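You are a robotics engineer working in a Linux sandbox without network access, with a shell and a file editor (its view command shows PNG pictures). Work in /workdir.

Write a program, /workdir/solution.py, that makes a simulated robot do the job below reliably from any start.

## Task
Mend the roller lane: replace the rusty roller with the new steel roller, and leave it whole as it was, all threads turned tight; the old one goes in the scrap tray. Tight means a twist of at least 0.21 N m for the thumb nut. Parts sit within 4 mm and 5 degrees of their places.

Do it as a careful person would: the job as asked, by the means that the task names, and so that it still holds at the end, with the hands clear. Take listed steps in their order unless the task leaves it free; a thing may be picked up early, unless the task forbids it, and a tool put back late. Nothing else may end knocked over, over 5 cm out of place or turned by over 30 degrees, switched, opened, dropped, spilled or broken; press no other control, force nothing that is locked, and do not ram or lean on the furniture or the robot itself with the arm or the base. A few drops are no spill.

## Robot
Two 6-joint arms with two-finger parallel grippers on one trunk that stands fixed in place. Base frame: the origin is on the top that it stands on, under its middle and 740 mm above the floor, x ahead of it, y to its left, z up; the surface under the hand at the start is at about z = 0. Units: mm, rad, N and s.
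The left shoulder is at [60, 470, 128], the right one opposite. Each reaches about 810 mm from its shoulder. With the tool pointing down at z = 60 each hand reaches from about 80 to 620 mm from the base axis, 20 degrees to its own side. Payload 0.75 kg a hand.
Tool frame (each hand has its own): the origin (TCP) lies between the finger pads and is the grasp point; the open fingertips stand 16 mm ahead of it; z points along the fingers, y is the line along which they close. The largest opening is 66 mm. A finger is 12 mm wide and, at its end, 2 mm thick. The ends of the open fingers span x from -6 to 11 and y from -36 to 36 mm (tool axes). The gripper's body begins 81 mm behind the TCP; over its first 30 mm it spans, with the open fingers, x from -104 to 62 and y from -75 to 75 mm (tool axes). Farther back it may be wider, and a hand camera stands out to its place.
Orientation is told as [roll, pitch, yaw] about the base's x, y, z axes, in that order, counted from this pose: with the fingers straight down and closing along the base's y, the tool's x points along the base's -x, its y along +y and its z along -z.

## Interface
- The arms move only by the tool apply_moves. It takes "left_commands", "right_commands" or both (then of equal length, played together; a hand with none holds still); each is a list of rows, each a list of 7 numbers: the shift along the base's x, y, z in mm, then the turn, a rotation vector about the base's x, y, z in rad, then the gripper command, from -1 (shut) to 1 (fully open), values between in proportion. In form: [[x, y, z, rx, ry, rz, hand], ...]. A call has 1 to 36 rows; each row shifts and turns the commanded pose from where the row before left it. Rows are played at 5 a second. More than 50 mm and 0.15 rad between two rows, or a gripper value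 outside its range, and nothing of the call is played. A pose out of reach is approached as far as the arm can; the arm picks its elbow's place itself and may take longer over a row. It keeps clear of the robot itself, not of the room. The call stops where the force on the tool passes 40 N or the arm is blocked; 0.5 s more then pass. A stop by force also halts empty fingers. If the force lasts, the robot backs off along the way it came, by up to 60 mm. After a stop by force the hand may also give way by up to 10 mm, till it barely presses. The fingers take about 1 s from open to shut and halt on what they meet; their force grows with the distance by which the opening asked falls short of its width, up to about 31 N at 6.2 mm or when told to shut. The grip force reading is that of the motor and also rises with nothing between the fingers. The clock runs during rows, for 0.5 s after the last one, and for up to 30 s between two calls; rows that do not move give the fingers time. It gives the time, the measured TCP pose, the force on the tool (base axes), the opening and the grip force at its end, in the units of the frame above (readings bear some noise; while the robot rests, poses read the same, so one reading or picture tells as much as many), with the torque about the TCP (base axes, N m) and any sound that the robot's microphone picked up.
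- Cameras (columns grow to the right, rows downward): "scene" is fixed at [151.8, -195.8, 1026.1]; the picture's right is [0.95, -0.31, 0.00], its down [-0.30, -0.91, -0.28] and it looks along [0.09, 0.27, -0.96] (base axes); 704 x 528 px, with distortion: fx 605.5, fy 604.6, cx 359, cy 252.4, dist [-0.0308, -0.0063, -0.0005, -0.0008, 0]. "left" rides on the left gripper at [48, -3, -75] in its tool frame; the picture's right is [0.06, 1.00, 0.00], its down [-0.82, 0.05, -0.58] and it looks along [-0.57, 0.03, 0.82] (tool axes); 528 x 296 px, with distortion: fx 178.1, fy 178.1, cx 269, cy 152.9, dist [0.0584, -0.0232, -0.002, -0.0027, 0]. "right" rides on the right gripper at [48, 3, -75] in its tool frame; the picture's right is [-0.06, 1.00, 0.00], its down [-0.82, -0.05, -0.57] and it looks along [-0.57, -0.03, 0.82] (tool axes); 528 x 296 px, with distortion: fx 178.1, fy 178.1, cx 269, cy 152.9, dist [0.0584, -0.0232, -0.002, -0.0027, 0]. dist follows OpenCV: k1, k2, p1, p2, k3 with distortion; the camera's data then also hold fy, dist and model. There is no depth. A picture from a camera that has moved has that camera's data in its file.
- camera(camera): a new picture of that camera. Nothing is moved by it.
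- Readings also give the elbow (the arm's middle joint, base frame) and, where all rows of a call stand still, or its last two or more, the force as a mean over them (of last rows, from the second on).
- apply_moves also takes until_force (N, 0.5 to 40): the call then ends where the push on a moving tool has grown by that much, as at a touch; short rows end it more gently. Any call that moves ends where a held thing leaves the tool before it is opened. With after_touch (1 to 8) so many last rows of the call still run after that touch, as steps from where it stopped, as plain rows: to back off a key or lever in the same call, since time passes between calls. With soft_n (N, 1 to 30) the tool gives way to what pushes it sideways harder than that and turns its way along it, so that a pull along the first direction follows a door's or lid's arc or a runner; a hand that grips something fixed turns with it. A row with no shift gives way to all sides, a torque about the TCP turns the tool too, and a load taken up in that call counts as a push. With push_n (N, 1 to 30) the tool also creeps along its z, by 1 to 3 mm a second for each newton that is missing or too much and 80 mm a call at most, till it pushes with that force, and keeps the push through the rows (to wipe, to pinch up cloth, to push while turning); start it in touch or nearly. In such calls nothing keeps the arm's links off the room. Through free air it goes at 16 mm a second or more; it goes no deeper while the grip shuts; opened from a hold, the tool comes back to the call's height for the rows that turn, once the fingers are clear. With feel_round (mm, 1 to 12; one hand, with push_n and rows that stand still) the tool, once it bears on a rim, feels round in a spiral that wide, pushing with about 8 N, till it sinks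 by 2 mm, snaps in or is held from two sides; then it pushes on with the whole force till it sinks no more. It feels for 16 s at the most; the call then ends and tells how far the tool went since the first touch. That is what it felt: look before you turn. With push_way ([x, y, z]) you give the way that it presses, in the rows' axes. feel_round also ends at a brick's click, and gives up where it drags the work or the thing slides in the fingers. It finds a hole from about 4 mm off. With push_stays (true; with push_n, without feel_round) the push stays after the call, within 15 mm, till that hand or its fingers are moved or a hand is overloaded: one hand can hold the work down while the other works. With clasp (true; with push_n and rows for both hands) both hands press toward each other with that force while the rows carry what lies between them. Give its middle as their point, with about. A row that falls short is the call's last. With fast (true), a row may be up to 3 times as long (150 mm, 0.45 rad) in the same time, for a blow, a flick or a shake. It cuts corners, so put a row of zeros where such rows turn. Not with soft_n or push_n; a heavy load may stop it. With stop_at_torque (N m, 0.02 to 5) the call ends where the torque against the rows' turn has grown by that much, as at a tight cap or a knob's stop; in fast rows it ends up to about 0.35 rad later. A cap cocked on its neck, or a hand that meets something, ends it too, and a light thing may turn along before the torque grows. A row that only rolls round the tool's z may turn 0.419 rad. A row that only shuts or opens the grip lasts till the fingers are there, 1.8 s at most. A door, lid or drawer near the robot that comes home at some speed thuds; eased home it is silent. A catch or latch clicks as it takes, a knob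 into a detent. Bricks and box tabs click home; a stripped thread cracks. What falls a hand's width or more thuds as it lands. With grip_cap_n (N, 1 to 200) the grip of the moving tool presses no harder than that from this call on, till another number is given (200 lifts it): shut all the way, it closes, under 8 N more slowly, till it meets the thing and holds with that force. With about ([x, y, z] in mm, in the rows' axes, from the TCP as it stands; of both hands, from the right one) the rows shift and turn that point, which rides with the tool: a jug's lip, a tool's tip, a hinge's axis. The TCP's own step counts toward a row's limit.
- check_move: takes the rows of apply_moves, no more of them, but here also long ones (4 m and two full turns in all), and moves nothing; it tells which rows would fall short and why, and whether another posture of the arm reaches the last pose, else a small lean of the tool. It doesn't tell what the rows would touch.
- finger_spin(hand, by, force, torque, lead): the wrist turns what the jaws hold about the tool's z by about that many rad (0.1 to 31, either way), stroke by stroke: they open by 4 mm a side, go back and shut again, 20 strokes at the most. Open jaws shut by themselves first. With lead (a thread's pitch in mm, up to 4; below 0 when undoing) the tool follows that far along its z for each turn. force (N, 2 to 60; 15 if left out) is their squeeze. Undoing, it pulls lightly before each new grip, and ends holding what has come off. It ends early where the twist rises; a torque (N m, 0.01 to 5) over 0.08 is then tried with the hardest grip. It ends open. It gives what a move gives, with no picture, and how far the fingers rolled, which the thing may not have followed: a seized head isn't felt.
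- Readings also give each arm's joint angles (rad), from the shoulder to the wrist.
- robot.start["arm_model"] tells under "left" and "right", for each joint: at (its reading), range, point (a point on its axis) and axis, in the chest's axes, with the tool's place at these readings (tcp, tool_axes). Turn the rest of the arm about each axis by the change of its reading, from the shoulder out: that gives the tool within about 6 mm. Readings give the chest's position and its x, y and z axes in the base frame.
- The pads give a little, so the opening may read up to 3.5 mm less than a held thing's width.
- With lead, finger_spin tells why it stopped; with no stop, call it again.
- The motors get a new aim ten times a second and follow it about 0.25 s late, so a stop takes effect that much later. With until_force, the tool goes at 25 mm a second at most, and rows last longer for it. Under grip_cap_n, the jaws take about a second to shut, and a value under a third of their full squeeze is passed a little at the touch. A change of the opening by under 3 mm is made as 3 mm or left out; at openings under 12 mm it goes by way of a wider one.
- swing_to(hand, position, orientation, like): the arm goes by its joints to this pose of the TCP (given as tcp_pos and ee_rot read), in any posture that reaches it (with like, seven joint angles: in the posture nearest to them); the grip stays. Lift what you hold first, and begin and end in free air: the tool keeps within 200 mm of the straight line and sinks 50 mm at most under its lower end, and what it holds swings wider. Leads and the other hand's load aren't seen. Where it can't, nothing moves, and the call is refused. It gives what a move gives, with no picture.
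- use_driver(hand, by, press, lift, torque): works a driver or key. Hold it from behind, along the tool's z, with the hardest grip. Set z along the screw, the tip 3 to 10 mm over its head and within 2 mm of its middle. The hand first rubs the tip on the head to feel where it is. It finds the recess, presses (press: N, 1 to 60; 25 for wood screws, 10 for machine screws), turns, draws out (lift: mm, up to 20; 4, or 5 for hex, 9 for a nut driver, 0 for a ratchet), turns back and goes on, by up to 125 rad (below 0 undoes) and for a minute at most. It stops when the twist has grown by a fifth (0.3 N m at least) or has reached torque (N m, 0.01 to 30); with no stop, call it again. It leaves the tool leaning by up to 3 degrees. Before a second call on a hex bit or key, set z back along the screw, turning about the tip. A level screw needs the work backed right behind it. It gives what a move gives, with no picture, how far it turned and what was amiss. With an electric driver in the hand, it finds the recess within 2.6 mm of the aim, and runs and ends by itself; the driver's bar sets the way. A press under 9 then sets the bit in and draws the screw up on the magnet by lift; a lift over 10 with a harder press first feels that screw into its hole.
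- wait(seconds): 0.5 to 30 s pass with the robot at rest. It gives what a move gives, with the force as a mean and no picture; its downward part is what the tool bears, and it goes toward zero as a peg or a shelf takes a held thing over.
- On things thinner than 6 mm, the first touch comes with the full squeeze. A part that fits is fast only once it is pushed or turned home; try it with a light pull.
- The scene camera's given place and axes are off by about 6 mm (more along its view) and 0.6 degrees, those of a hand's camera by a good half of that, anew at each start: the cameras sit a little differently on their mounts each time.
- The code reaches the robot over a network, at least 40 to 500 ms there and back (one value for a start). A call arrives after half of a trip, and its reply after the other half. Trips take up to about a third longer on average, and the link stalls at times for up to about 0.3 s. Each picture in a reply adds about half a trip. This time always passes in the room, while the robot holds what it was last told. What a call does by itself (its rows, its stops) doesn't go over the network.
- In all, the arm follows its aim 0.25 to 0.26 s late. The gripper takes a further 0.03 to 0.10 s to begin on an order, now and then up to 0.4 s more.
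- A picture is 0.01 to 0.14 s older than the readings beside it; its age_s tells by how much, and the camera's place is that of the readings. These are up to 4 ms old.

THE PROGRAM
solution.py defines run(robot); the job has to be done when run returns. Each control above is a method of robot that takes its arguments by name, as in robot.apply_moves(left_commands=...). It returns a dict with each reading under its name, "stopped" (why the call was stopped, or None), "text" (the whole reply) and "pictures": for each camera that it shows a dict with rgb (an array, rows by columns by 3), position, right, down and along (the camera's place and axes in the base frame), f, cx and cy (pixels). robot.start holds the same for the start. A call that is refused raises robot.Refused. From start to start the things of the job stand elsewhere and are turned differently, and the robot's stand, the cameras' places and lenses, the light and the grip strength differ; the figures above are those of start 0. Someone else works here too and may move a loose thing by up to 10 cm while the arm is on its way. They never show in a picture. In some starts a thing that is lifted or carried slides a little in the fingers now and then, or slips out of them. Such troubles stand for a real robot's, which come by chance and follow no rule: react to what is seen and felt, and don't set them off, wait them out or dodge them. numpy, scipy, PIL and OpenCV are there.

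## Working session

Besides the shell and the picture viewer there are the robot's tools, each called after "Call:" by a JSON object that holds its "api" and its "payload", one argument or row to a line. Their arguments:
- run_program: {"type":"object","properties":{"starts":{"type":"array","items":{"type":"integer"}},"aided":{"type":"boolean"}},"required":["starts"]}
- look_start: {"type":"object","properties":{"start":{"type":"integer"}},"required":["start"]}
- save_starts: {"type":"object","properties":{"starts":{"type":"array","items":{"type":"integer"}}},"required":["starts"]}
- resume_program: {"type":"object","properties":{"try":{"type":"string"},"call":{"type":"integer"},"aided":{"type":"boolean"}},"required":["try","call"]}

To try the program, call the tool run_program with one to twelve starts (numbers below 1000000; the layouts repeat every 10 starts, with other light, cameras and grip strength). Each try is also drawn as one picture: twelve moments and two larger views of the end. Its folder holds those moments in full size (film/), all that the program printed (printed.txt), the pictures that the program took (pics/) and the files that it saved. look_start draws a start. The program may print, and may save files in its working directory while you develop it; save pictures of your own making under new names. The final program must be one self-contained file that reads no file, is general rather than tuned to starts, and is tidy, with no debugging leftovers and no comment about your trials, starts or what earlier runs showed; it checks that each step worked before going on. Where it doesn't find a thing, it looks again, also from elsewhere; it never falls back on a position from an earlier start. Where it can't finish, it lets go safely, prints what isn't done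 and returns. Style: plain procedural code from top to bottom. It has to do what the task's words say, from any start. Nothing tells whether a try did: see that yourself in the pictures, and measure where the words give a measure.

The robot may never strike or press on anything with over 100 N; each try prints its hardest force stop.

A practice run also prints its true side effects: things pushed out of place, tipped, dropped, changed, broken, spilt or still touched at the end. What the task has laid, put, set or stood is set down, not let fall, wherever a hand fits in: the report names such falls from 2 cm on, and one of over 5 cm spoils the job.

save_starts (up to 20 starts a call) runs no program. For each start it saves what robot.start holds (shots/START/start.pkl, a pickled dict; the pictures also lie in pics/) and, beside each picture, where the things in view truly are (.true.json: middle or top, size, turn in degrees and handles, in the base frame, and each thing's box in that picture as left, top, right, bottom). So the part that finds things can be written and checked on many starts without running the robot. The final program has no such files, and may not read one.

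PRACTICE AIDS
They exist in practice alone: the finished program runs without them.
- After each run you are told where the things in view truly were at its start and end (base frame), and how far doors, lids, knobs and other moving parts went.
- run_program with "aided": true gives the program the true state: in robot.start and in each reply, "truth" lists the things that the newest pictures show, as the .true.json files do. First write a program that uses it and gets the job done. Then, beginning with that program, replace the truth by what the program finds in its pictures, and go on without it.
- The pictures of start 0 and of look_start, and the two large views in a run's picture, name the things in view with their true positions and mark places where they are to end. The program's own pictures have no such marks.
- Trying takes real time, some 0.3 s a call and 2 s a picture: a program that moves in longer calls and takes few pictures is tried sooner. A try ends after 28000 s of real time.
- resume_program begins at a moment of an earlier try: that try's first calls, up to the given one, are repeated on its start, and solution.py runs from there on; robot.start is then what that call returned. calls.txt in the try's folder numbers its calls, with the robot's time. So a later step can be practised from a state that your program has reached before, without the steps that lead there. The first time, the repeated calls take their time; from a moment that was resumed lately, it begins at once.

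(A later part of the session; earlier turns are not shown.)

```bash
cd /workdir && cat src/c_vision.py src/d_fingers.py
```

```text
# ---------------------------------------------------------------- pictures

def colour_maps(rgb):
    """How much each pixel looks like each material, from 0 to 1. The bench's brown sets the white balance."""
    soft = cv2.GaussianBlur(rgb, (0, 0), 0.6)
    for _ in range(2):
        r, g, b = cv2.split(soft)
        hue, tint = (g - b) / np.maximum(r - b, 4), (r - b) / (r + 10)
        brown = (np.abs(hue - 0.53) < 0.12) & (np.abs(tint - 0.49) < 0.13) & (r > 50)
        if brown.mean() > 0.05:
            soft = soft * (np.float32([125, 94, 59]) / np.median(soft[::3, ::3][brown[::3, ::3]], 0)) ** 0.7
    maps = np.zeros((8,) + r.shape, np.float32)
    maps[BLUE] = ramp((b - r) / (b + 12), 0.12, 0.35)
    maps[YELLOW] = ramp(hue, 0.62, 0.72) * ramp(tint + 0.25 * ramp(r, 190, 240), 0.34, 0.46) * ramp(r, 70, 110)
    maps[RED] = ramp(hue, 0.30, 0.18) * ramp(tint, 0.14, 0.26) * ramp(r, 40, 70)
    maps[RUST] = ramp(hue, 0.18, 0.28) * ramp(hue, 0.49, 0.42) * ramp(tint, 0.42, 0.54) * ramp(r, 30, 55)
    neutral = ramp(tint, 0.38, 0.26) * (1 - maps[BLUE]) * (1 - maps[RED]) * (1 - maps[YELLOW])
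    maps[STEEL] = neutral * ramp(g, 55, 100)
    maps[GREY] = neutral * ramp(g, 150, 110)
    maps[BENCH] = ramp(tint, 0.26, 0.36) * ramp(tint, 0.68, 0.60) * ramp(hue, 0.36, 0.45) * ramp(hue, 0.72, 0.63)
    maps[HOLE] = -1.5 * np.log(r + g + b + 20)
    return maps


def make_view(picture):
    rgb = picture["rgb"].astype(np.float32)
    T = np.eye(4)
    T[:3, :3] = Rotation.from_matrix(np.array([picture[k] for k in ("right", "down", "along")]).T).as_matrix()
    T[:3, 3] = picture["position"]
    return {"rgb": rgb, "maps": colour_maps(rgb), "T": T, "free": np.ones(rgb.shape[:2], bool),
            "f": np.array([picture["f"], picture.get("fy", picture["f"])]),
            "c": np.array([picture["cx"], picture["cy"]]),
            "dist": np.array(picture.get("dist", np.zeros(5)), float)}


def distort(view, xy):
    k1, k2, p1, p2, k3 = view["dist"]
    x, y = xy[..., 0], xy[..., 1]
    r2 = x * x + y * y
    q = np.minimum(r2, 3.2)
    k = 1 + q * (k1 + q * (k2 + q * k3))
    return np.stack([x * k + 2 * p1 * x * y + p2 * (r2 + 2 * x * x), y * k + p1 * (r2 + 2 * y * y) + 2 * p2 * x * y], -1)


def project(view, points):
    """Pixels of points given in the camera's frame."""
    xy = np.clip(points[..., :2] / np.maximum(points[..., 2:], 1e-3), -6, 6)
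    return distort(view, xy) * view["f"] + view["c"]


def rays(view, pixels):
    """Directions in the camera's frame (z = 1) that the pixels look along."""
    goal = (np.asarray(pixels, float) - view["c"]) / view["f"]
    xy = goal.copy()
    for _ in range(8):
        xy += goal - distort(view, xy)
    return np.concatenate([xy, np.ones(xy.shape[:-1] + (1,))], -1)


def usable(view, pixels, margin=2):
    height, width = view["free"].shape
    x, y = np.round(pixels[..., 0]).astype(int), np.round(pixels[..., 1]).astype(int)
    inside = (x >= margin) & (x < width - margin) & (y >= margin) & (y < height - margin)
    return inside & view["free"][np.clip(y, 0, height - 1), np.clip(x, 0, width - 1)]


def sample(image, pixels):
    pixels = pixels.astype(np.float32)
    return cv2.remap(image, pixels[..., 0], pixels[..., 1], cv2.INTER_LINEAR, borderMode=cv2.BORDER_REPLICATE)


def cast(things, directions):
    """Depth and material of the first thing that each ray meets. Poses are in the camera's frame."""
    depth = np.full(len(directions), np.inf)
    material = np.full(len(directions), BENCH)
    for body, T in things:
        eye = inv(T)[:3, 3]
        d = T[:3, :3].T @ directions.T
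        d[np.abs(d) < 1e-9] = 1e-9
        slowness = 1 / d
        width = np.abs(slowness)
        for axis, centre, half, stuff in body["solids"]:
            o = eye - centre
            middle, reach = -o[:, None] * slowness, half[:, None] * width
            near, far = (middle - reach).max(0), (middle + reach).min(0)
            hit = np.flatnonzero((near < far) & (near > 0) & (near < depth))
            near, far = near[hit], far[hit]
            if axis is not None:
                i, j = (axis + 1) % 3, (axis + 2) % 3
                a, b = d[i, hit] ** 2 + d[j, hit] ** 2, o[i] * d[i, hit] + o[j] * d[j, hit]
                square = b * b - a * (o[i] ** 2 + o[j] ** 2 - half[i] ** 2)
                root = np.sqrt(np.maximum(square, 0))
                near = np.maximum(near, (-b - root) / a)
                inside = (square > 0) & (near < np.minimum(far, (root - b) / a)) & (near < depth[hit])
                hit, near = hit[inside], near[inside]
            depth[hit], material[hit] = near, stuff
    return depth, material


def outline(body, eye):
    """Points and tangents, about 1 mm apart, on a body's edges and on its cylinders' sides as seen from the eye."""
    points, tangents = [body["points"]], [body["tangents"]]
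    for axis, centre, half, _ in body["solids"]:
        if axis is not None and half[axis] > 3:
            along, radius = np.eye(3)[axis], half[axis - 1]
            toward = (eye - centre) * (1 - along)
            share = min(radius / norm(toward), 1.0)
            toward = toward / norm(toward)
            for side in (-1, 1):
                rim = centre + radius * (share * toward + side * np.sqrt(1 - share ** 2) * np.cross(along, toward))
                line = rim + np.outer(np.arange(1 - half[axis], half[axis]), along)
                points.append(line)
                tangents.append(np.tile(along, (len(line), 1)))
    return np.vstack(points), np.vstack(tangents)


def expected_edges(view, body, T, others):
    """The body's edges that should show in the picture, with the materials on their two sides."""
    points, tangents = outline(body, inv(T)[:3, 3])
    seen = apply(T, points)
    pixels = project(view, seen)
    keep = np.flatnonzero((seen[:, 2] > 15) & usable(view, pixels, 4))
    points, tangents, seen, pixels = points[keep], tangents[keep], seen[keep], pixels[keep]
    way = project(view, seen + 0.2 * tangents @ T[:3, :3].T) - pixels
    normals = way[:, ::-1] * [1, -1] / (norm(way, axis=1, keepdims=True) + 1e-9)
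    things = [(body, T)] + list(others)
    keep = np.flatnonzero(cast(things, seen / seen[:, 2:])[0] > seen[:, 2] - 0.7)
    cells = pixels[keep] // 4 @ [4, 4000] + np.round(np.arctan2(*normals[keep].T) / (np.pi / 4)) % 4
    keep = keep[np.unique(cells, return_index=True)[1]]
    points, pixels, normals = points[keep], pixels[keep], normals[keep]
    beside = pixels + np.array([-2.2, -0.3, 0.3, 2.2])[:, None, None] * normals
    stuff = cast(things, rays(view, beside).reshape(-1, 3))[1].reshape(4, -1)
    keep = (stuff[0] == stuff[1]) & (stuff[2] == stuff[3]) & (stuff[1] != stuff[2]) & usable(view, beside).all(0)
    return points[keep], pixels[keep], normals[keep], stuff[1][keep], stuff[2][keep]


def summit(curves, best):
    """Where between its neighbours each curve's peak lies, in steps."""
    a, b, c = (curves[np.arange(len(best)), best + k] for k in (-1, 0, 1))
    return np.clip(0.5 * (a - c) / np.minimum(a - 2 * b + c, -1e-6), -1, 1)


def refine(misses, x, trust, prior, reach):
    """Robust least squares on misses in pixels over a shift and a turn. Returns them and their covariance."""
    for width in np.geomspace(reach, max(0.22 * reach, 0.55), 5):
        miss = misses(x)
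        J = np.array([(misses(x + step) - miss) / step.sum() for step in np.diag([1e-2] * 3 + [1e-4] * 3)]).T
        weight = trust / (1 + (miss / width) ** 2) ** 2
        cov = inv(J.T @ (J * weight[:, None]) + prior)
        x = x - cov @ (J.T @ (weight * miss) + prior @ x)
    return x, cov


def find_edges(view, pixels, normals, before, behind, reach):
    """How far along its normal each edge truly lies, and whether it was found."""
    steps = np.arange(-reach - 3, reach + 3.01, 0.5)
    line = pixels[:, None] + steps[:, None] * normals[:, None]
    maps = np.array([sample(m, line) for m in view["maps"]])
    rows = np.arange(len(pixels))
    sign = maps[before, rows] * (behind != HOLE)[:, None] - maps[behind, rows] * (before != HOLE)[:, None]
    side = normals[:, None, ::-1] * [1, -1]
    colour = sum(sample(view["rgb"], line + k * side) for k in (-0.8, 0, 0.8)) / 3
    count = len(steps) - 12
    contrast = sum(sign[:, 6 - k:6 - k + count] - sign[:, 6 + k:6 + k + count] for k in (2, 3, 4, 5)) / 4
    slope = norm(colour[:, 7:7 + count] - colour[:, 5:5 + count], axis=2)
    peak = (slope >= np.roll(slope, 1, 1)) & (slope >= np.roll(slope, -1, 1)) & usable(view, line[:, 6:6 + count])
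    peak[:, [0, -1]] = False
    score = np.where(peak, np.minimum(contrast, 1.5) + 0.5 * slope / (slope + 30) - 0.35 * np.abs(steps[6:-6]) / reach, -9)
    best = np.clip(score.argmax(1), 1, count - 2)
    return steps[6 + best] + 0.5 * summit(slope, best), peak[rows, best] & (contrast[rows, best] > 0.45) & (slope[rows, best] > 4)


def fit(view, body, T0, pivot, spread, others=(), reaches=(10, 6, 4, 3)):
    """Refines a body's pose in the camera's frame on the picture's edges.

    T0 is the pose expected; spread is how far it may be off (or the covariance), along and about the axes of pivot.
    others are bodies with their poses, which hide it or show behind it.
    """
    spread = np.asarray(spread, float)
    prior = inv(spread if spread.ndim == 2 else np.diag(spread ** 2))
    back = inv(pivot)
    x = np.zeros(6)

    def moved(values):
        return pivot @ pose(values[:3], values[3:]) @ back @ T0

    result = {"T": T0, "share": 0.0, "count": 0, "x": x, "cov": inv(prior)}
    for reach in reaches:
        points, pixels, normals, before, behind = expected_edges(view, body, moved(x), others)
        if len(points) < 8:
            return result
        offset, found = find_edges(view, pixels, normals, before, behind, reach)
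        if found.sum() < 8:
            return result
        points, normals = points[found], normals[found]
        goal = (pixels[found] * normals).sum(1) + offset[found]

        def misses(values):
            return (project(view, apply(moved(values), points)) * normals).sum(1) - goal

        x, cov = refine(misses, x, 0.4, prior, reach)
        good = np.abs(misses(x)) < 1.2
        result = {"T": moved(x), "share": good.sum() / len(found), "count": int(good.sum()), "x": x, "cov": cov}
    return result


def from_above(view, image, grid, height):
    """A picture's values at the places of a level grid, and which of those the picture shows."""
    seen = apply(inv(view["T"]), np.dstack([grid, np.full(grid.shape[:2], height)]))
    pixels = project(view, seen)
    shown = usable(view, pixels) & (seen[..., 2] > 0.3 * norm(seen, axis=2))
    return sample(image, pixels), shown.astype(np.float32)


def square_grid(centre, cells, size):
    steps = size * np.arange(-cells, cells + 1)
    return np.dstack(np.meshgrid(centre[0] + steps, centre[1] + steps))


def top_view(body, grid):
    """Material and height of the body, seen from straight above, at the places of a grid in its frame."""
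    material, top = np.full(grid.shape[:-1], BENCH), np.full(grid.shape[:-1], -np.inf)
    for axis, centre, half, stuff in body["solids"]:
        off = np.abs(grid - centre[:2]) / half[:2]
        hit = ((norm(off, axis=-1) if axis == 2 else off.max(-1)) <= 1) & (top < centre[2] + half[2])
        material[hit], top[hit] = stuff, centre[2] + half[2]
    return material, top


def depth_in(mask, size):
    """How far each cell lies inside a mask, in mm."""
    return size * np.minimum(cv2.distanceTransform(np.uint8(mask), cv2.DIST_L2, 5), 1000)


def search(view, thing, near, radius, turns, taken=()):
    """Looks for a thing that lies level within a radius of a pose, turned by one of the turns.

    Returns the best pose and its score, 1 for a perfect match. Places near those taken are left out.
    """
    size = 2.0 if thing["half"][1] < 40 else 3.0
    cells, reach = int((norm(thing["half"][:2]) + 24) / size), int(radius / size)
    material, _ = top_view(thing["body"], square_grid((0, 0), cells, size))
    grid = square_grid(near[:2, 3], cells + reach, size)
    value, shown = from_above(view, view["maps"][BENCH] + view["maps"][RED], grid, near[2, 3])
    foreign = cv2.blur(shown * (1 - value), (7, 7)) > 0.4
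    alone = (depth_in(depth_in(foreign, size) < 55, size) > 62) | (thing["kind"] == "lane")
    layers = []
    for stuff in set(range(BLUE, HOLE)) & set(material.ravel()):
        inside = np.float32(material == stuff)
        if inside.sum() > 0.08 * (material != BENCH).sum() and (stuff != YELLOW or thing["kind"] != "nut"):
            away = depth_in(material != stuff, size)
            height = near[2, 3] + np.median([centre[2] for _, centre, _, other in thing["body"]["solids"] if other == stuff])
            value, shown = from_above(view, view["maps"][stuff], grid, height)
            ring = np.float32((away > 8) & (away < 22))
            layers += [(shown * (1.5 * (value * alone) - 0.5), inside / inside.sum()), (-shown * value, ring / ring.sum())]
    places = square_grid(near[:2, 3], reach, size)
    cost = 0.05 * norm(places - near[:2, 3], axis=2) / radius
    for point, width in taken:
        cost[norm(places - point, axis=2) < width] = 9
    best = (near, -9.0)
    for turn in turns:
        yaw = yaw_of(near) + turn
        M = cv2.getRotationMatrix2D((cells, cells), -yaw / DEG, 1)
        score = sum(cv2.matchTemplate(image, cv2.warpAffine(mask, M, mask.shape), cv2.TM_CCORR) for image, mask in layers)
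        score = 2 * score / len(layers) - cost
        row, column = np.unravel_index(score.argmax(), score.shape)
        if score[row, column] > best[1]:
            best = (flat(*places[row, column], near[2, 3], yaw), float(score[row, column]))
    return best


# ---------------------------------------------------------------- the hand cameras

def finger_corners(opening, side):
    """A finger's outline in the tool's frame: near edge, the two corners of the tip, far edge."""
    corners = np.array([[15.27, 17.33, -19.1], [8.83, 0.18, 15.9], [-1.16, -0.1, 15.08], [-15.96, 4.06, -24.92]])
    return (corners + [0, opening / 2, 0]) * [1, side, 1]


def hide_fingers(view, mount, opening):
    mask = np.zeros(view["free"].shape, np.uint8)
    for side in (-1, 1):
        a, b, c, d = finger_corners(opening, side)
        path = np.array([a + [0, 150 * side, 0], a, b, c, d, c + 1.8 * (d - c)])
        dense = np.vstack([np.linspace(p, q, 12) for p, q in zip(path, path[1:])])
        edge = project(view, apply(inv(mount), dense))
        out = view["c"][0] + 900 * side
        rim = np.vstack([[out, edge[0, 1]], edge, [edge[-1, 0], 900], [out, 900]])
        cv2.fillPoly(mask, [np.round(rim).astype(np.int32)], 1)
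    view["free"] = cv2.dilate(mask, np.ones((3, 3), np.uint8)) == 0


def fit_mount(view, opening, nominal):
    """The camera's true pose in the tool's frame, from the fingers' outlines in its picture."""
    spread = np.array([3, 2.5, 4, 0.004, 0.004, 0.004])
    points, tangents = [], []
    for side in (-1, 1):
        corners = finger_corners(opening, side)
        for k, shares in enumerate((np.linspace(0.1, 0.92, 14), np.linspace(0.25, 0.75, 6), np.linspace(0.08, 0.95, 14))):
            points.append(corners[k] + np.outer(shares, corners[k + 1] - corners[k]))
            tangents.append(np.tile(side * (corners[k + 1] - corners[k]), (len(shares), 1)))
    points, tangents = np.vstack(points), np.vstack(tangents)
    rows = np.arange(len(points))

    def mount(values):
        return pose(values[:3]) @ nominal @ pose(turn=values[3:])

    x = np.zeros(6)
    for reach in (20, 14, 9, 5, 3, 3):
        pixels = project(view, apply(inv(mount(x)), points))
        way = project(view, apply(inv(mount(x)), points + 0.01 * tangents)) - pixels
        normals = way[:, ::-1] * [-1, 1] / norm(way, axis=1, keepdims=True)
        steps = np.arange(-reach - 1, reach + 1.01, 0.5)
        red = sample(view["rgb"][:, :, 0], pixels[:, None] + steps[:, None] * normals[:, None])
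        rise = red[:, 4:] - red[:, :-4]
        best = np.clip((rise / (red[:, 4:] + red[:, :-4] + 30) * (red[:, :-4] < 80)).argmax(1), 1, rise.shape[1] - 2)
        for _ in range(2):
            best = np.clip(best + np.argmax([rise[rows, best + k] for k in (-1, 0, 1)], 0) - 1, 1, rise.shape[1] - 2)
        goal = (pixels * normals).sum(1) + steps[best + 2] + 0.5 * summit(rise, best)

        def misses(values):
            return (project(view, apply(inv(mount(values)), points)) * normals).sum(1) - goal

        x, _ = refine(misses, x, 2.0 * (rise[rows, best] > 15), np.diag(spread ** -2), reach)
    return mount(x)
```

```bash
cd /workdir && cat src/e_arm.py
```

```text
# ---------------------------------------------------------------- the arms
# An arm is a dict. Its joints stick within a dead band round their aim, and its true pose differs from the read
# one by an error that is learnt from the hand camera: joint offsets, a shift of the whole arm and a local rest.

JOINTS = [0, 1, 3, 4, 5, 6]
DEAD_BAND = np.array([4.5, 7.0, 5.0, 2.0, 2.2, 2.5]) / 1000
JOINT_STEP = np.array([1.0, 1.5, 1.5, 2.0, 2.0, 2.0]) / 1000
LOCAL_ERROR = np.array([1.2, 1.2, 1.2, 0.007, 0.007, 0.007])
FULL_OPENING = 66.0
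TOUCH = 6.0
POINT_DOWN = pose(turn=(0, np.pi, 0))


def make_arm(robot, hand):
    start = robot.start
    model = start["arm_model"][hand]
    chest = pose(start["chest position"])
    home = pose(apply(chest, model["tcp"]))
    home[:3, :3] = Rotation.from_matrix(np.array(model["tool_axes"]).T).as_matrix()
    axes = np.array(model["axis"])[JOINTS]
    spread = np.r_[np.array([1.5, 1.5, 1.5, 3, 3, 3]) * DEG, 9, 9, 4, np.array([0.4, 0.4, 0.7]) * DEG, LOCAL_ERROR]
    arm = {"robot": robot, "hand": hand, "home": home, "at": np.array(model["at"])[JOINTS],
           "axes": axes / norm(axes, axis=1, keepdims=True), "points": apply(chest, model["point"])[JOINTS],
           "range": np.array(model["range"])[JOINTS], "grip": 1.0, "held": None, "lead": np.zeros(6),
           "error": np.zeros(18), "cov": np.diag(spread ** 2)}
    note(arm, start)
    arm["aim"], arm["passed"], arm["command"] = arm["q"], arm["q"], None
    arm["seen_from"], arm["shoulder"] = read_pose(arm), arm["points"][0, :2]
    view = make_view(start["pictures"][hand])
    arm["mount"] = fit_mount(view, reading(arm, "opening"), inv(read_pose(arm)) @ view["T"])
    return arm


def reading(arm, name):
    return np.array(arm["reply"][arm["hand"] + "_" + name], float)


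def read_pose(arm):
    T = pose(reading(arm, "tcp_pos"))
    T[:3, :3] = Rotation.from_euler("xyz", reading(arm, "ee_rot")).as_matrix()
    return T @ POINT_DOWN


def note(arm, reply):
    """Takes in a reply. The tool's pose is read more finely than the joints, so it refines them."""
    arm["reply"] = reply
    q = reading(arm, "joint angles")[JOINTS]
    T, J = forward(arm, q)
    arm["q"] = q + np.clip(np.linalg.lstsq(J, gap(read_pose(arm), T), rcond=None)[0], -0.004, 0.004)


def forward(arm, q):
    """The tool's pose as read at these joint angles, and its Jacobian."""
    T = np.eye(4)
    axes, points = np.zeros((6, 3)), np.zeros((6, 3))
    for k in range(6):
        axes[k], points[k] = T[:3, :3] @ arm["axes"][k], apply(T, arm["points"][k])
        step = pose(turn=arm["axes"][k] * (q[k] - arm["at"][k]))
        step[:3, 3] = arm["points"][k] - step[:3, :3] @ arm["points"][k]
        T = T @ step
    T = T @ arm["home"]
    return T, np.c_[np.cross(axes, T[:3, 3] - points), axes].T


def shift_terms(lever):
    """What a small shift and turn about a point do to a pose that lies at this lever from it."""
    terms = np.eye(6)
    terms[:3, 3:] = np.cross(np.eye(3), lever).T
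    return terms


def error_terms(T, J):
    return np.c_[J, shift_terms(T[:3, 3] - [300, 0, 0]), np.eye(6)]


def true_forward(arm, q):
    T, J = forward(arm, q)
    return nudged(T, error_terms(T, J) @ arm["error"]), J


def where(arm):
    """The best estimate of the tool's true pose."""
    return true_forward(arm, arm["q"])[0]


def solve(arm, goal, q):
    """The joint angles near q that truly put the tool at the goal, or None."""
    for _ in range(30):
        T, J = true_forward(arm, q)
        miss = gap(goal, T)
        if norm(miss[:3]) < 0.02 and norm(miss[3:]) < 1e-4:
            return q
        step = np.linalg.lstsq(J, miss, rcond=None)[0]
        q = q + step * min(1, 0.4 / np.abs(step).max())
    return None


def posture(arm, goal):
    """The joint angles of the usual posture for a pose, or None if it is out of reach."""
    reach = goal[:2, 3] - arm["shoulder"]
    if not 170 < norm(reach) < 700:
        return None
    q = np.array([np.arctan2(reach[1], reach[0]) * arm["axes"][0, 2], 0.1, 1.5, 0.0, 1.5, 0.0])
    T, J = forward(arm, q)
    turn = T[:3, :3].T @ goal[:3, 0]
    q[5] = np.arctan2(turn[1], turn[0]) * np.sign(J[3:, 5] @ T[:3, 2])
    q = solve(arm, goal, q)
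    if q is None:
        return None
    q[5] = wrap(q[5])
    inside = (q > arm["range"][:, 0] + 0.05) & (q < arm["range"][:, 1] - 0.05)
    return q if inside.all() and q[2] > 0.4 and q[4] > 0.3 else None


def send(arm, steps, **options):
    """Plays steps of the tool. Returns why the arm stopped early, or None."""
    rows = [[float(value) for value in step] + [arm["grip"]] for step in steps]
    for step in steps if arm["command"] is not None else []:
        arm["command"] = pose(turn=step[3:]) @ arm["command"]
    for first in range(0, len(rows), 36):
        note(arm, arm["robot"].apply_moves(**{arm["hand"] + "_commands": rows[first:first + 36]}, **options))
        if arm["reply"]["stopped"]:
            arm["aim"], arm["passed"], arm["lead"] = arm["q"], arm["q"], np.zeros(6)
            if "stop_at_torque" not in options or "measured" in arm["reply"]["stopped"]:
                arm["command"] = None
            break
    if arm["held"] and reading(arm, "opening") < 0.6 * arm["held"]["width"]:
        raise Trouble(f"the {arm['held']['name']} slipped out of the fingers")
    return arm["reply"]["stopped"]


def follow(arm, path, free=True):
    """Leads the joints along a path of angles, each aim set ahead by the dead band.

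    In free air the joints rest one dead band behind their aim, which tells anew where that aim is.
    """
    if free:
        arm["aim"], arm["passed"] = arm["q"] + arm["lead"], arm["q"]
    steps, before = [], forward(arm, arm["aim"])[0]
    for q in path:
        moving = np.abs(q - arm["passed"]) > JOINT_STEP
        arm["lead"] = np.where(moving, np.sign(q - arm["passed"]) * DEAD_BAND, arm["lead"])
        arm["passed"] = np.where(moving, q, arm["passed"])
        arm["aim"] = q + arm["lead"]
        T = forward(arm, arm["aim"])[0]
        step = gap(T, before)
        parts = int(max(norm(step[:3]) / 48, norm(step[3:]) / 0.145)) + 1
        steps += [step / parts] * parts
        before = T
    stopped = send(arm, steps)
    if stopped:
        raise Trouble(f"the {arm['hand']} arm was stopped: {stopped}")


def line(arm, goal, step=15.0, free=True):
    """Moves the tool straight to a pose near by."""
    start, q, path = where(arm), arm["q"], []
    way = gap(goal, start)
    count = int(max(norm(way[:3]) / step, norm(way[3:]) / 0.1)) + 1
    for k in range(1, count + 1):
        q = solve(arm, nudged(start, way * k / count), q)
        if q is None:
            raise Trouble(f"a pose is out of the {arm['hand']} arm's reach")
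        path.append(q)
    follow(arm, path, free)


def route(arm, first, last):
    """Joint angles along a swing that does not sag on its way, and begins and ends gently."""
    low, high = (true_forward(arm, q)[0][2, 3] for q in (first, last))
    count = int(np.max(np.abs(last - first) / [0.07, 0.1, 0.1, 0.12, 0.12, 0.14])) + 2
    path = []
    for share in (1 - np.cos(np.linspace(0, np.pi, count + 1)[1:])) / 2:
        q = first + share * (last - first)
        T = true_forward(arm, q)[0]
        level = solve(arm, raised(T, low + share * (high - low) - T[2, 3]), q)
        path.append(q if level is None else level)
    return path


def settle(arm, goal, within=1.5):
    """Corrects the tool's pose in free air."""
    for _ in range(6):
        miss = gap(goal, where(arm))
        if max(norm(miss[:2]), abs(miss[2]), 130 * norm(miss[3:5]), 100 * abs(miss[5])) < within:
            return
        line(arm, nudged(goal, -0.15 * miss))


def trim(arm, goal, within=0.5):
    """Corrects the tool's place and heading more finely, with the joints of the wrist alone."""
    for _ in range(6):
        miss = gap(goal, where(arm))[[0, 1, 5]]
        if max(norm(miss[:2]), 110 * abs(miss[2])) < within:
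            return
        step = np.linalg.solve(forward(arm, arm["q"])[1][[0, 1, 5], 3:], miss)
        follow(arm, [arm["q"] + np.r_[0, 0, 0, np.clip(0.75 * step, -0.012, 0.012)]])


def lower(arm, goal, step=2.5, stiff_wrist=False):
    """Lowers the tool onto a pose in short steps, till it is there or meets something. Returns how far above it ends.

    With a stiff wrist it goes straight down from where it is, which keeps its place best over a short way.
    """
    asked = left = height = where(arm)[2, 3] - goal[2, 3]
    start, slope = arm["q"], np.r_[np.linalg.solve(forward(arm, arm["q"])[1][:3, :3], [0, 0, -1]), 0, 0, 0]
    drag = [3.0]
    while left > 0.7 and left - asked < 12:
        asked -= min(step, left)
        if stiff_wrist:
            follow(arm, [start + slope * (height - asked)], free=False)
        else:
            line(arm, raised(goal, asked), free=False)
        before, left = left, where(arm)[2, 3] - goal[2, 3]
        stalled = before - left < 0.4 * min(step, before)
        if reading(arm, "force")[2] - np.median(drag) > (TOUCH if stalled else 1.7 * TOUCH):
            break
        if not stalled:
            drag.append(reading(arm, "force")[2])
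    return left


def ease(arm):
    """Takes the push off what the tool touches."""
    follow(arm, [arm["q"]], free=False)


def learn_command(arm):
    """Tells the arm a pose outright, in free air. The wrist can turn alone only about the axis that was told."""
    if arm["command"] is None:
        command = read_pose(arm)
        note(arm, arm["robot"].swing_to(hand=arm["hand"], position=list(command[:3, 3] + [0, 0, 8]),
                                        orientation=list(reading(arm, "ee_rot")), like=list(reading(arm, "joint angles"))))
        arm["aim"], arm["passed"], arm["lead"], arm["command"] = arm["q"], arm["q"], np.zeros(6), command


def roll(arm, angle, step=0.4, **options):
    """Turns the wrist alone; a positive angle is anticlockwise, seen from above. Returns why it stopped, or None."""
    T, J = forward(arm, arm["aim"])
    count = int(abs(angle) / step) + 1
    change = -np.eye(6)[5] * np.sign(J[3:, 5] @ T[:3, 2]) * angle
    arm["aim"], arm["passed"] = arm["aim"] + change, arm["passed"] + change
    arm["lead"][5] = np.copysign(DEAD_BAND[5], change[5])
    axis = (T if arm["command"] is None else arm["command"])[:3, 2]
    return send(arm, [np.r_[0, 0, 0, -axis * angle / count]] * count, **options)


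def wrist(arm, q=None):
    """The wrist's angle, anticlockwise as seen from above."""
    T, J = forward(arm, arm["q"] if q is None else q)
    return -(arm["q"] if q is None else q)[5] * np.sign(J[3:, 5] @ T[:3, 2])


def set_grip(arm, opening, **options):
    """Returns the opening that the fingers come to."""
    grip = float(np.clip(2 * opening / FULL_OPENING - 1, -1, 1))
    if grip != arm["grip"]:
        arm["grip"] = grip
        send(arm, [np.zeros(6)], **options)
    return float(reading(arm, "opening"))


def take_view(arm):
    view = make_view(arm["robot"].camera(camera=arm["hand"])["pictures"][arm["hand"]])
    view["T"] = where(arm) @ arm["mount"]
    hide_fingers(view, arm["mount"], float(reading(arm, "opening")))
    return view


def locate(arm, view, thing, doubt, guess=None):
    """Corrects both the arm's error and a thing's pose from a picture. Returns whether the thing was seen there.

    doubt is how far the thing may be off: sideways, in height and in its turn. guess is where it seems to be.
    """
    T, J = forward(arm, arm["q"])
    terms = error_terms(T, J)
    kept = 0.9 * np.exp(-norm(gap(T, arm["seen_from"]) * [1, 1, 1, 60, 60, 60]) / 150)
    fade = np.r_[np.ones(12), np.full(6, kept)]
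    error = arm["error"] * fade
    cov = arm["cov"] * np.outer(fade, fade) + np.diag(np.r_[np.zeros(12), LOCAL_ERROR ** 2 * (1 - kept ** 2)])
    tool = nudged(T, terms @ error)
    own = shift_terms(tool[:3, 3] - thing["at"][:3, 3]) * [doubt[0], doubt[0], doubt[1], 0, 0, doubt[2] * (thing["kind"] != "nut")]
    expected = terms @ cov @ terms.T + own @ own.T
    eye = inv(tool @ arm["mount"])
    blur = np.sqrt(np.trace(expected[:3, :3])) + 150 * np.sqrt(np.trace(expected[3:, 3:]))
    hiders = [(arm["held"]["body"], inv(arm["mount"]) @ arm["in_hand"])] if arm["held"] else []
    result = fit(view, thing["body"], eye @ (thing["at"] if guess is None else guess), eye @ pose(tool[:3, 3]), expected, hiders,
                 (14, 9, 6, 4, 3) if blur > 14 else (10, 6, 4, 3))
    if result["share"] < thing["share"] or result["count"] < 25:
        return False
    gain = cov @ terms.T @ inv(expected)
    arm["error"] = error + gain @ gap(thing["at"] @ inv(result["T"]) @ inv(arm["mount"]), tool)
    arm["cov"], arm["seen_from"] = cov - gain @ (expected - result["cov"]) @ gain.T, T
    view["T"] = where(arm) @ arm["mount"]
    height = thing["at"][2, 3]
    thing["at"] = levelled(view["T"] @ result["T"])
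    if not doubt[1]:
        thing["at"][2, 3] = height
    return True
```

```bash
cd /workdir && cat src/f_bench.py
```

```text
# ---------------------------------------------------------------- the room
# The room is a dict with the arms, the things and two maps: where bare bench has been seen,
# and where the air has been seen to be open at the height at which parts are carried.

CELL = 5.0
GRID = np.dstack(np.meshgrid(np.arange(-200, 900, CELL), np.arange(-900, 1000, CELL)))
CRUISE, CARRIED = 150.0, 125.0
MATCH = {"lane": 0.15, "tray": 0.3, "roller": 0.25, "bar": 0.25, "nut": 0.25}


def make_room(robot):
    stacks = [[make_nut(side + " thumb nut", flat(0, y, 96)), make_bar(side + " guide rail", 26, YELLOW, flat(0, y, 75)),
               make_bar(side + " keeper bar", 12, GREY, flat(0, y, 56))] for side, y in (("far", SIDE_Y), ("near", -SIDE_Y))]
    rollers = [dict(make_roller("steel roller", STEEL), place=flat(x, 0, AXLE_Z, np.pi / 2)) for x in SLOTS]
    room = {"robot": robot, "arms": [make_arm(robot, hand) for hand in ("left", "right")],
            "lane": make_thing("lane", frame_solids(), kind="lane"),
            "tray": make_thing("scrap tray", [box((0, 0, 0), (230, 100, 35), RED)], kind="tray"),
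            "cradle": make_thing("cradle", [box((0, 0, 0), (140, 60, 26), BENCH)], kind="cradle"),
            "spare": make_roller("new roller", STEEL), "stacks": stacks, "rollers": rollers,
            "bare": np.zeros(GRID.shape[:2], bool), "open": np.zeros(GRID.shape[:2], bool)}
    rebuild(room)
    return room


def parts_of(room):
    return room["stacks"][0] + room["stacks"][1] + room["rollers"] + [room["spare"]]


def rebuild(room):
    """Renews the lane's body from the parts that sit in it."""
    seated = [part for part in parts_of(room) if part["place"] is not None]
    room["lane"]["body"] = make_body(frame_solids() + [s for part in seated for s in placed(part["body"]["solids"], part["place"])])


def position(room, thing):
    return thing["at"] if thing["place"] is None else room["lane"]["at"] @ thing["place"]


def lying_about(room, but=None):
    """The things that are known to stand on the bench."""
    held = [arm["held"] for arm in room["arms"]] + [but]
    return [thing for thing in [room["lane"], room["tray"], room["cradle"]] + parts_of(room)
            if thing["place"] is None and thing["at"] is not None and not any(thing is other for other in held)]


def covered(things, margin):
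    mask = np.zeros(GRID.shape[:2], bool)
    for thing in things:
        local = (GRID - thing["at"][:2, 3]) @ thing["at"][:2, :2]
        mask |= (np.abs(local) < thing["half"][:2] + margin).all(2)
    return mask


def map_bench(room, view):
    bench = cv2.medianBlur(np.uint8(view["maps"][BENCH] > 0.5), 7).astype(np.float32)
    close = norm(GRID - view["T"][:2, 3], axis=2) < 1.5 * view["T"][2, 3]
    for name, height in (("bare", 0.0), ("open", CARRIED)):
        value, shown = from_above(view, bench, GRID, height)
        room[name] |= cv2.morphologyEx(np.uint8((value * shown > 0.5) & close), cv2.MORPH_OPEN, np.ones((5, 5), np.uint8)) > 0


def tall_things(room):
    """Where something may stand higher than parts are carried."""
    unknown = ~(room["open"] | covered(lying_about(room), 25))
    tall = cv2.morphologyEx(np.uint8(unknown), cv2.MORPH_OPEN, np.ones((15, 15), np.uint8)) > 0
    for centre in [np.zeros(2)] + [arm["shoulder"] for arm in room["arms"]]:
        tall |= norm(GRID - centre, axis=2) < 90
    return tall


def on_map(values, points):
    column, row = np.moveaxis(np.round((np.asarray(points)[..., :2] - GRID[0, 0]) / CELL).astype(int), -1, 0)
    return values[np.clip(row, 0, values.shape[0] - 1), np.clip(column, 0, values.shape[1] - 1)]


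# ---------------------------------------------------------------- getting about

def intrusion(arm, depth, path):
    """How deep the fingers and what they hold get into a map's obstacles along a path."""
    points = np.array([[0, 0, 0], [30, 30, 0], [30, -30, 0], [-30, 30, 0], [-30, -30, 0]])
    if arm["held"]:
        points = np.vstack([points, apply(arm["in_hand"], np.outer(np.linspace(-1.1, 1.1, 9), [arm["held"]["half"][0], 0, 0]))])
    return max(on_map(depth, apply(true_forward(arm, q)[0], points)).max() for q in path)


def tucked(arm, T, q):
    """The joint angles that draw a pose in toward the shoulder, with the wrist as at q."""
    out = T[:2, 3] - arm["shoulder"]
    inner = posture(arm, flat(*(arm["shoulder"] + 290 * out / norm(out)), max(T[2, 3], 190)) @ POINT_DOWN)
    return np.r_[inner[:5], q[5]]


def backed(T, height):
    """A tool's pose drawn back along its own axis to a height."""
    return T @ pose((0, 0, (height - T[2, 3]) / T[2, 2]))


def rise(arm):
    if where(arm)[2, 3] < CRUISE - 8:
        line(arm, backed(where(arm), CRUISE), 12)


def travel(room, arm, goal):
    """Rises to the cruising height and swings to a pose, round tall things if need be."""
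    rise(arm)
    first, last = arm["q"], posture(arm, goal)
    if last is None:
        raise Trouble(f"a place is out of the {arm['hand']} arm's reach")
    depth = depth_in(tall_things(room), CELL)
    path = route(arm, first, last)
    if intrusion(arm, depth, path) > intrusion(arm, depth, [first, last]) + 10:
        stops = [first, tucked(arm, where(arm), first), tucked(arm, goal, last), last]
        detour = [q for a, b in zip(stops, stops[1:]) for q in route(arm, a, b)]
        path = min(path, detour, key=lambda way: intrusion(arm, depth, way))
    follow(arm, path)


def facing(arm, bearing, radius, height):
    """The pose at this bearing and distance from the shoulder from which the camera looks outward."""
    return flat(*arm["shoulder"], height, bearing * np.sign(arm["shoulder"][1])) @ pose((radius, 0, 0)) @ POINT_DOWN


def rest(room, arm):
    goal = facing(arm, 80 * DEG, 260, np.clip(where(arm)[2, 3], 240, 300))
    if norm(gap(goal, where(arm))[:3]) > 40:
        travel(room, arm, goal)


def vantages(room, arm, at):
    """Poses from which the hand camera sees a thing well: across it from above, then aslant."""
    out = at[:2, 3] - arm["shoulder"]
    bearing = np.arctan2(out[1], out[0])
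    across = bearing + wrap(yaw_of(at) + np.pi / 2 - bearing, np.pi)
    depth = depth_in(tall_things(room), CELL)
    poses = []
    for yaw, distance in ((across, 25), (bearing + 1, 90), (bearing - 1, 90), (bearing, 140)):
        stand = out - distance * np.array([np.cos(yaw), np.sin(yaw)])
        stand *= np.clip(norm(stand), 200, 515) / norm(stand)
        T = flat(*(arm["shoulder"] + stand), 200, yaw) @ POINT_DOWN
        if posture(arm, T) is not None:
            poses.append(T)
    return sorted(poses, key=lambda T: on_map(depth, T[:3, 3]) > 30)


# ---------------------------------------------------------------- finding things

def turns_of(thing):
    return [0.0] if thing["kind"] == "nut" else np.arange(-90, 90, 4) * DEG


def taken(room, thing):
    """Places where a match would be some other, known thing."""
    places = []
    for other in lying_about(room, thing):
        if other["kind"] == "lane":
            places += [(apply(other["at"], (x, y, 0))[:2], 45) for x in SLOTS for y in (-80, -40, 0, 40, 80)]
        elif other["kind"] in ("tray", thing["kind"]):
            places += [(apply(other["at"], (x, 0, 0))[:2], other["half"][1] + 10) for x in np.linspace(-1, 1, 25) * other["half"][0]]
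    return places


def spot_in(room, view, thing, near, radius):
    at, score = search(view, thing, near, radius, turns_of(thing), taken(room, thing))
    return at if score > MATCH[thing["kind"]] else None


def sight(room, arm, view, thing):
    """Searches a hand's picture for a thing near where it was, and learns its pose. Returns whether it is there."""
    guess = spot_in(room, view, thing, thing["at"], 140)
    if guess is None:
        return False
    moved = np.abs(gap(guess, thing["at"]))
    if norm(moved[:2]) > 45 or moved[5] > 12 * DEG:
        trial, doubt = dict(thing, at=guess), (15, 0, 0.1)
    else:
        trial, doubt = dict(thing), (max(1.0, 0.3 * norm(moved[:2])), 0, 0.005 + 0.3 * moved[5])
    if not locate(arm, view, trial, doubt, guess):
        return False
    thing["at"] = trial["at"]
    return True


def inspect(room, arm, thing, wanted=1):
    """Looks at a thing from one place after another, till it has been seen so often. Returns whether it was seen."""
    count = 0
    set_grip(arm, 0 if arm["held"] else FULL_OPENING)
    for vantage in vantages(room, arm, thing["at"]):
        travel(room, arm, vantage)
        view = take_view(arm)
        if sight(room, arm, view, thing):
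            map_bench(room, view)
            count += 1
        if count == wanted:
            break
    return count > 0


def scene_view(room):
    """A picture of the scene camera. Once the lane is known, it tells the camera's true pose."""
    view = make_view(room["robot"].camera(camera="scene")["pictures"]["scene"])
    view["T"] = room.get("scene pose", view["T"])
    return view


def overviews(room):
    """Pictures of the whole bench: from the scene camera with the arms out of its way, then from the hands."""
    for arm in room["arms"]:
        rest(room, arm)
    yield scene_view(room)
    for arm in room["arms"]:
        for bearing in (-70, -35, 0, 45):
            travel(room, arm, facing(arm, bearing * DEG, 300, 230))
            yield take_view(arm)
        rest(room, arm)


def nearest_arm(room, T):
    return min(room["arms"], key=lambda arm: norm(T[:2, 3] - arm["shoulder"]))


def hunt(room, thing, height, yaw=0.0, wanted=1):
    """Looks for a thing all over the bench, and makes sure of it from close by."""
    for view in overviews(room):
        thing["at"] = spot_in(room, view, thing, flat(300, 100, height, yaw), 650)
        if thing["at"] is not None:
            arm = nearest_arm(room, thing["at"])
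            rest(room, room["arms"][arm is room["arms"][0]])
            if inspect(room, arm, thing, wanted):
                return
    raise Trouble(f"the {thing['name']} cannot be found")


def rust_on_rollers(room, view):
    """How rusty each of the lane's rollers looks."""
    points = np.array([[(x, y, AXLE_Z + 8) for y in np.linspace(-45, 45, 10)] for x in SLOTS])
    pixels = project(view, apply(inv(view["T"]) @ room["lane"]["at"], points))
    return (sample(view["maps"][RUST], pixels) * usable(view, pixels)).mean(1)


def find_lane(room):
    """Finds the lane and its rusty roller, which does not show on the model's steel ones."""
    lane = room["lane"]
    for view in overviews(room):
        lane["at"] = spot_in(room, view, lane, flat(300, 100, 0, -np.pi / 2), 650)
        if lane["at"] is None:
            continue
        T = inv(view["T"]) @ lane["at"]
        result = fit(view, lane["body"], T, T, [15, 15, 9, 0.01, 0.01, 0.07], reaches=(8, 5, 4, 3))
        lane["at"] = levelled(view["T"] @ result["T"])
        lane["at"][2, 3] = 0
        view["T"] = lane["at"] @ inv(result["T"])
        rust = rust_on_rollers(room, view)
        if result["share"] > 0.4 and rust.max() > np.sort(rust)[-2] + 0.15:
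            room.setdefault("scene pose", view["T"]) if view["free"].all() else None
            map_bench(room, view)
            return int(rust.argmax())
    raise Trouble("the lane with its rusty roller cannot be found")


def survey(room):
    """Finds the lane, the tray and the spare, learns the arms' errors on them, and maps the free bench."""
    slot = find_lane(room)
    room["rusty"] = room["rollers"][slot] = dict(make_roller("rusty roller", RUST), place=room["rollers"][slot]["place"])
    room["spare"]["home"] = room["rusty"]["place"]
    rebuild(room)
    arm = room["worker"] = nearest_arm(room, room["lane"]["at"])
    if not inspect(room, arm, room["lane"], 3):
        hunt(room, room["lane"], 0.0, yaw_of(room["lane"]["at"]), 3)
    for bearing in (-15, 20, 55):
        travel(room, arm, facing(arm, bearing * DEG, 330, 260))
        view = take_view(arm)
        locate(arm, view, room["lane"], (0.5, 0, 0.002))
        map_bench(room, view)
    hunt(room, room["tray"], 17.5, wanted=3)
    hunt(room, room["spare"], 30.0)
    room["cradle"]["at"] = room["spare"]["at"]
    rest(room, room["arms"][arm is room["arms"][0]])


def free_spot(room, part, arms):
    """A pose on bare bench for a part, that these arms reach, and near to where the part is."""
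    arm, source = arms[0], position(room, part)
    tall = tall_things(room)
    space = depth_in(room["bare"] & ~covered(lying_about(room, part), 0), CELL)
    good = (depth_in(~tall, CELL) > 90) & (depth_in(~covered([room["lane"]], 0), CELL) > 70)
    for other in arms:
        good &= np.abs(norm(GRID - other["shoulder"], axis=2) - 420) < (190 if len(arms) > 1 else 130)
    places = GRID[::2, ::2][good[::2, ::2]]
    start = posture(arm, backed(tool_pose(part, source, twist_for(arm, part, source)), CRUISE))
    choices = []
    for yaw in [0.0] if part["kind"] == "nut" else np.arange(0, 360, 10) * DEG:
        along = np.outer(np.linspace(-1, 1, 21) * part["half"][0], [np.cos(yaw), np.sin(yaw)])
        clearance = on_map(space, places[:, None] + along).min(1)
        out = places - arm["shoulder"]
        turn = wrap(yaw - np.arctan2(out[:, 1], out[:, 0])) - wrap(yaw_of(source) - np.arctan2(*(source[1::-1, 3] - arm["shoulder"][::-1])))
        cost = norm(places - source[:2, 3], axis=1) - 3 * np.minimum(clearance, 55) + 50 * np.abs(turn) * (part["kind"] == "bar")
        for other in arms:
            cost += 2 * np.maximum(norm(places - other["shoulder"], axis=1) - 470, 0)
        choices += [(cost[k], *places[k], yaw) for k in np.flatnonzero(clearance > part["half"][1] + 28)]
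    depth, fallback = depth_in(tall, CELL), (np.inf, None)
    for _, x, y, yaw in sorted(choices)[:900:3]:
        at = flat(x, y, part["half"][2], yaw)
        twists = [twist_for(other, part, at) for other in arms]
        if all(twist is not None for twist in twists):
            loaded = dict(arm, held=part, in_hand=inv(part["hold"] @ POINT_DOWN))
            end = posture(arm, backed(tool_pose(part, at, twists[0]), CRUISE))
            excess = intrusion(loaded, depth, route(arm, start, end)) - intrusion(loaded, depth, [start])
            if excess <= 10:
                return at
            fallback = min(fallback, (excess, at), key=lambda choice: choice[0])
    if fallback[1] is None:
        raise Trouble(f"there is no free place for the {part['name']}")
    return fallback[1]
```

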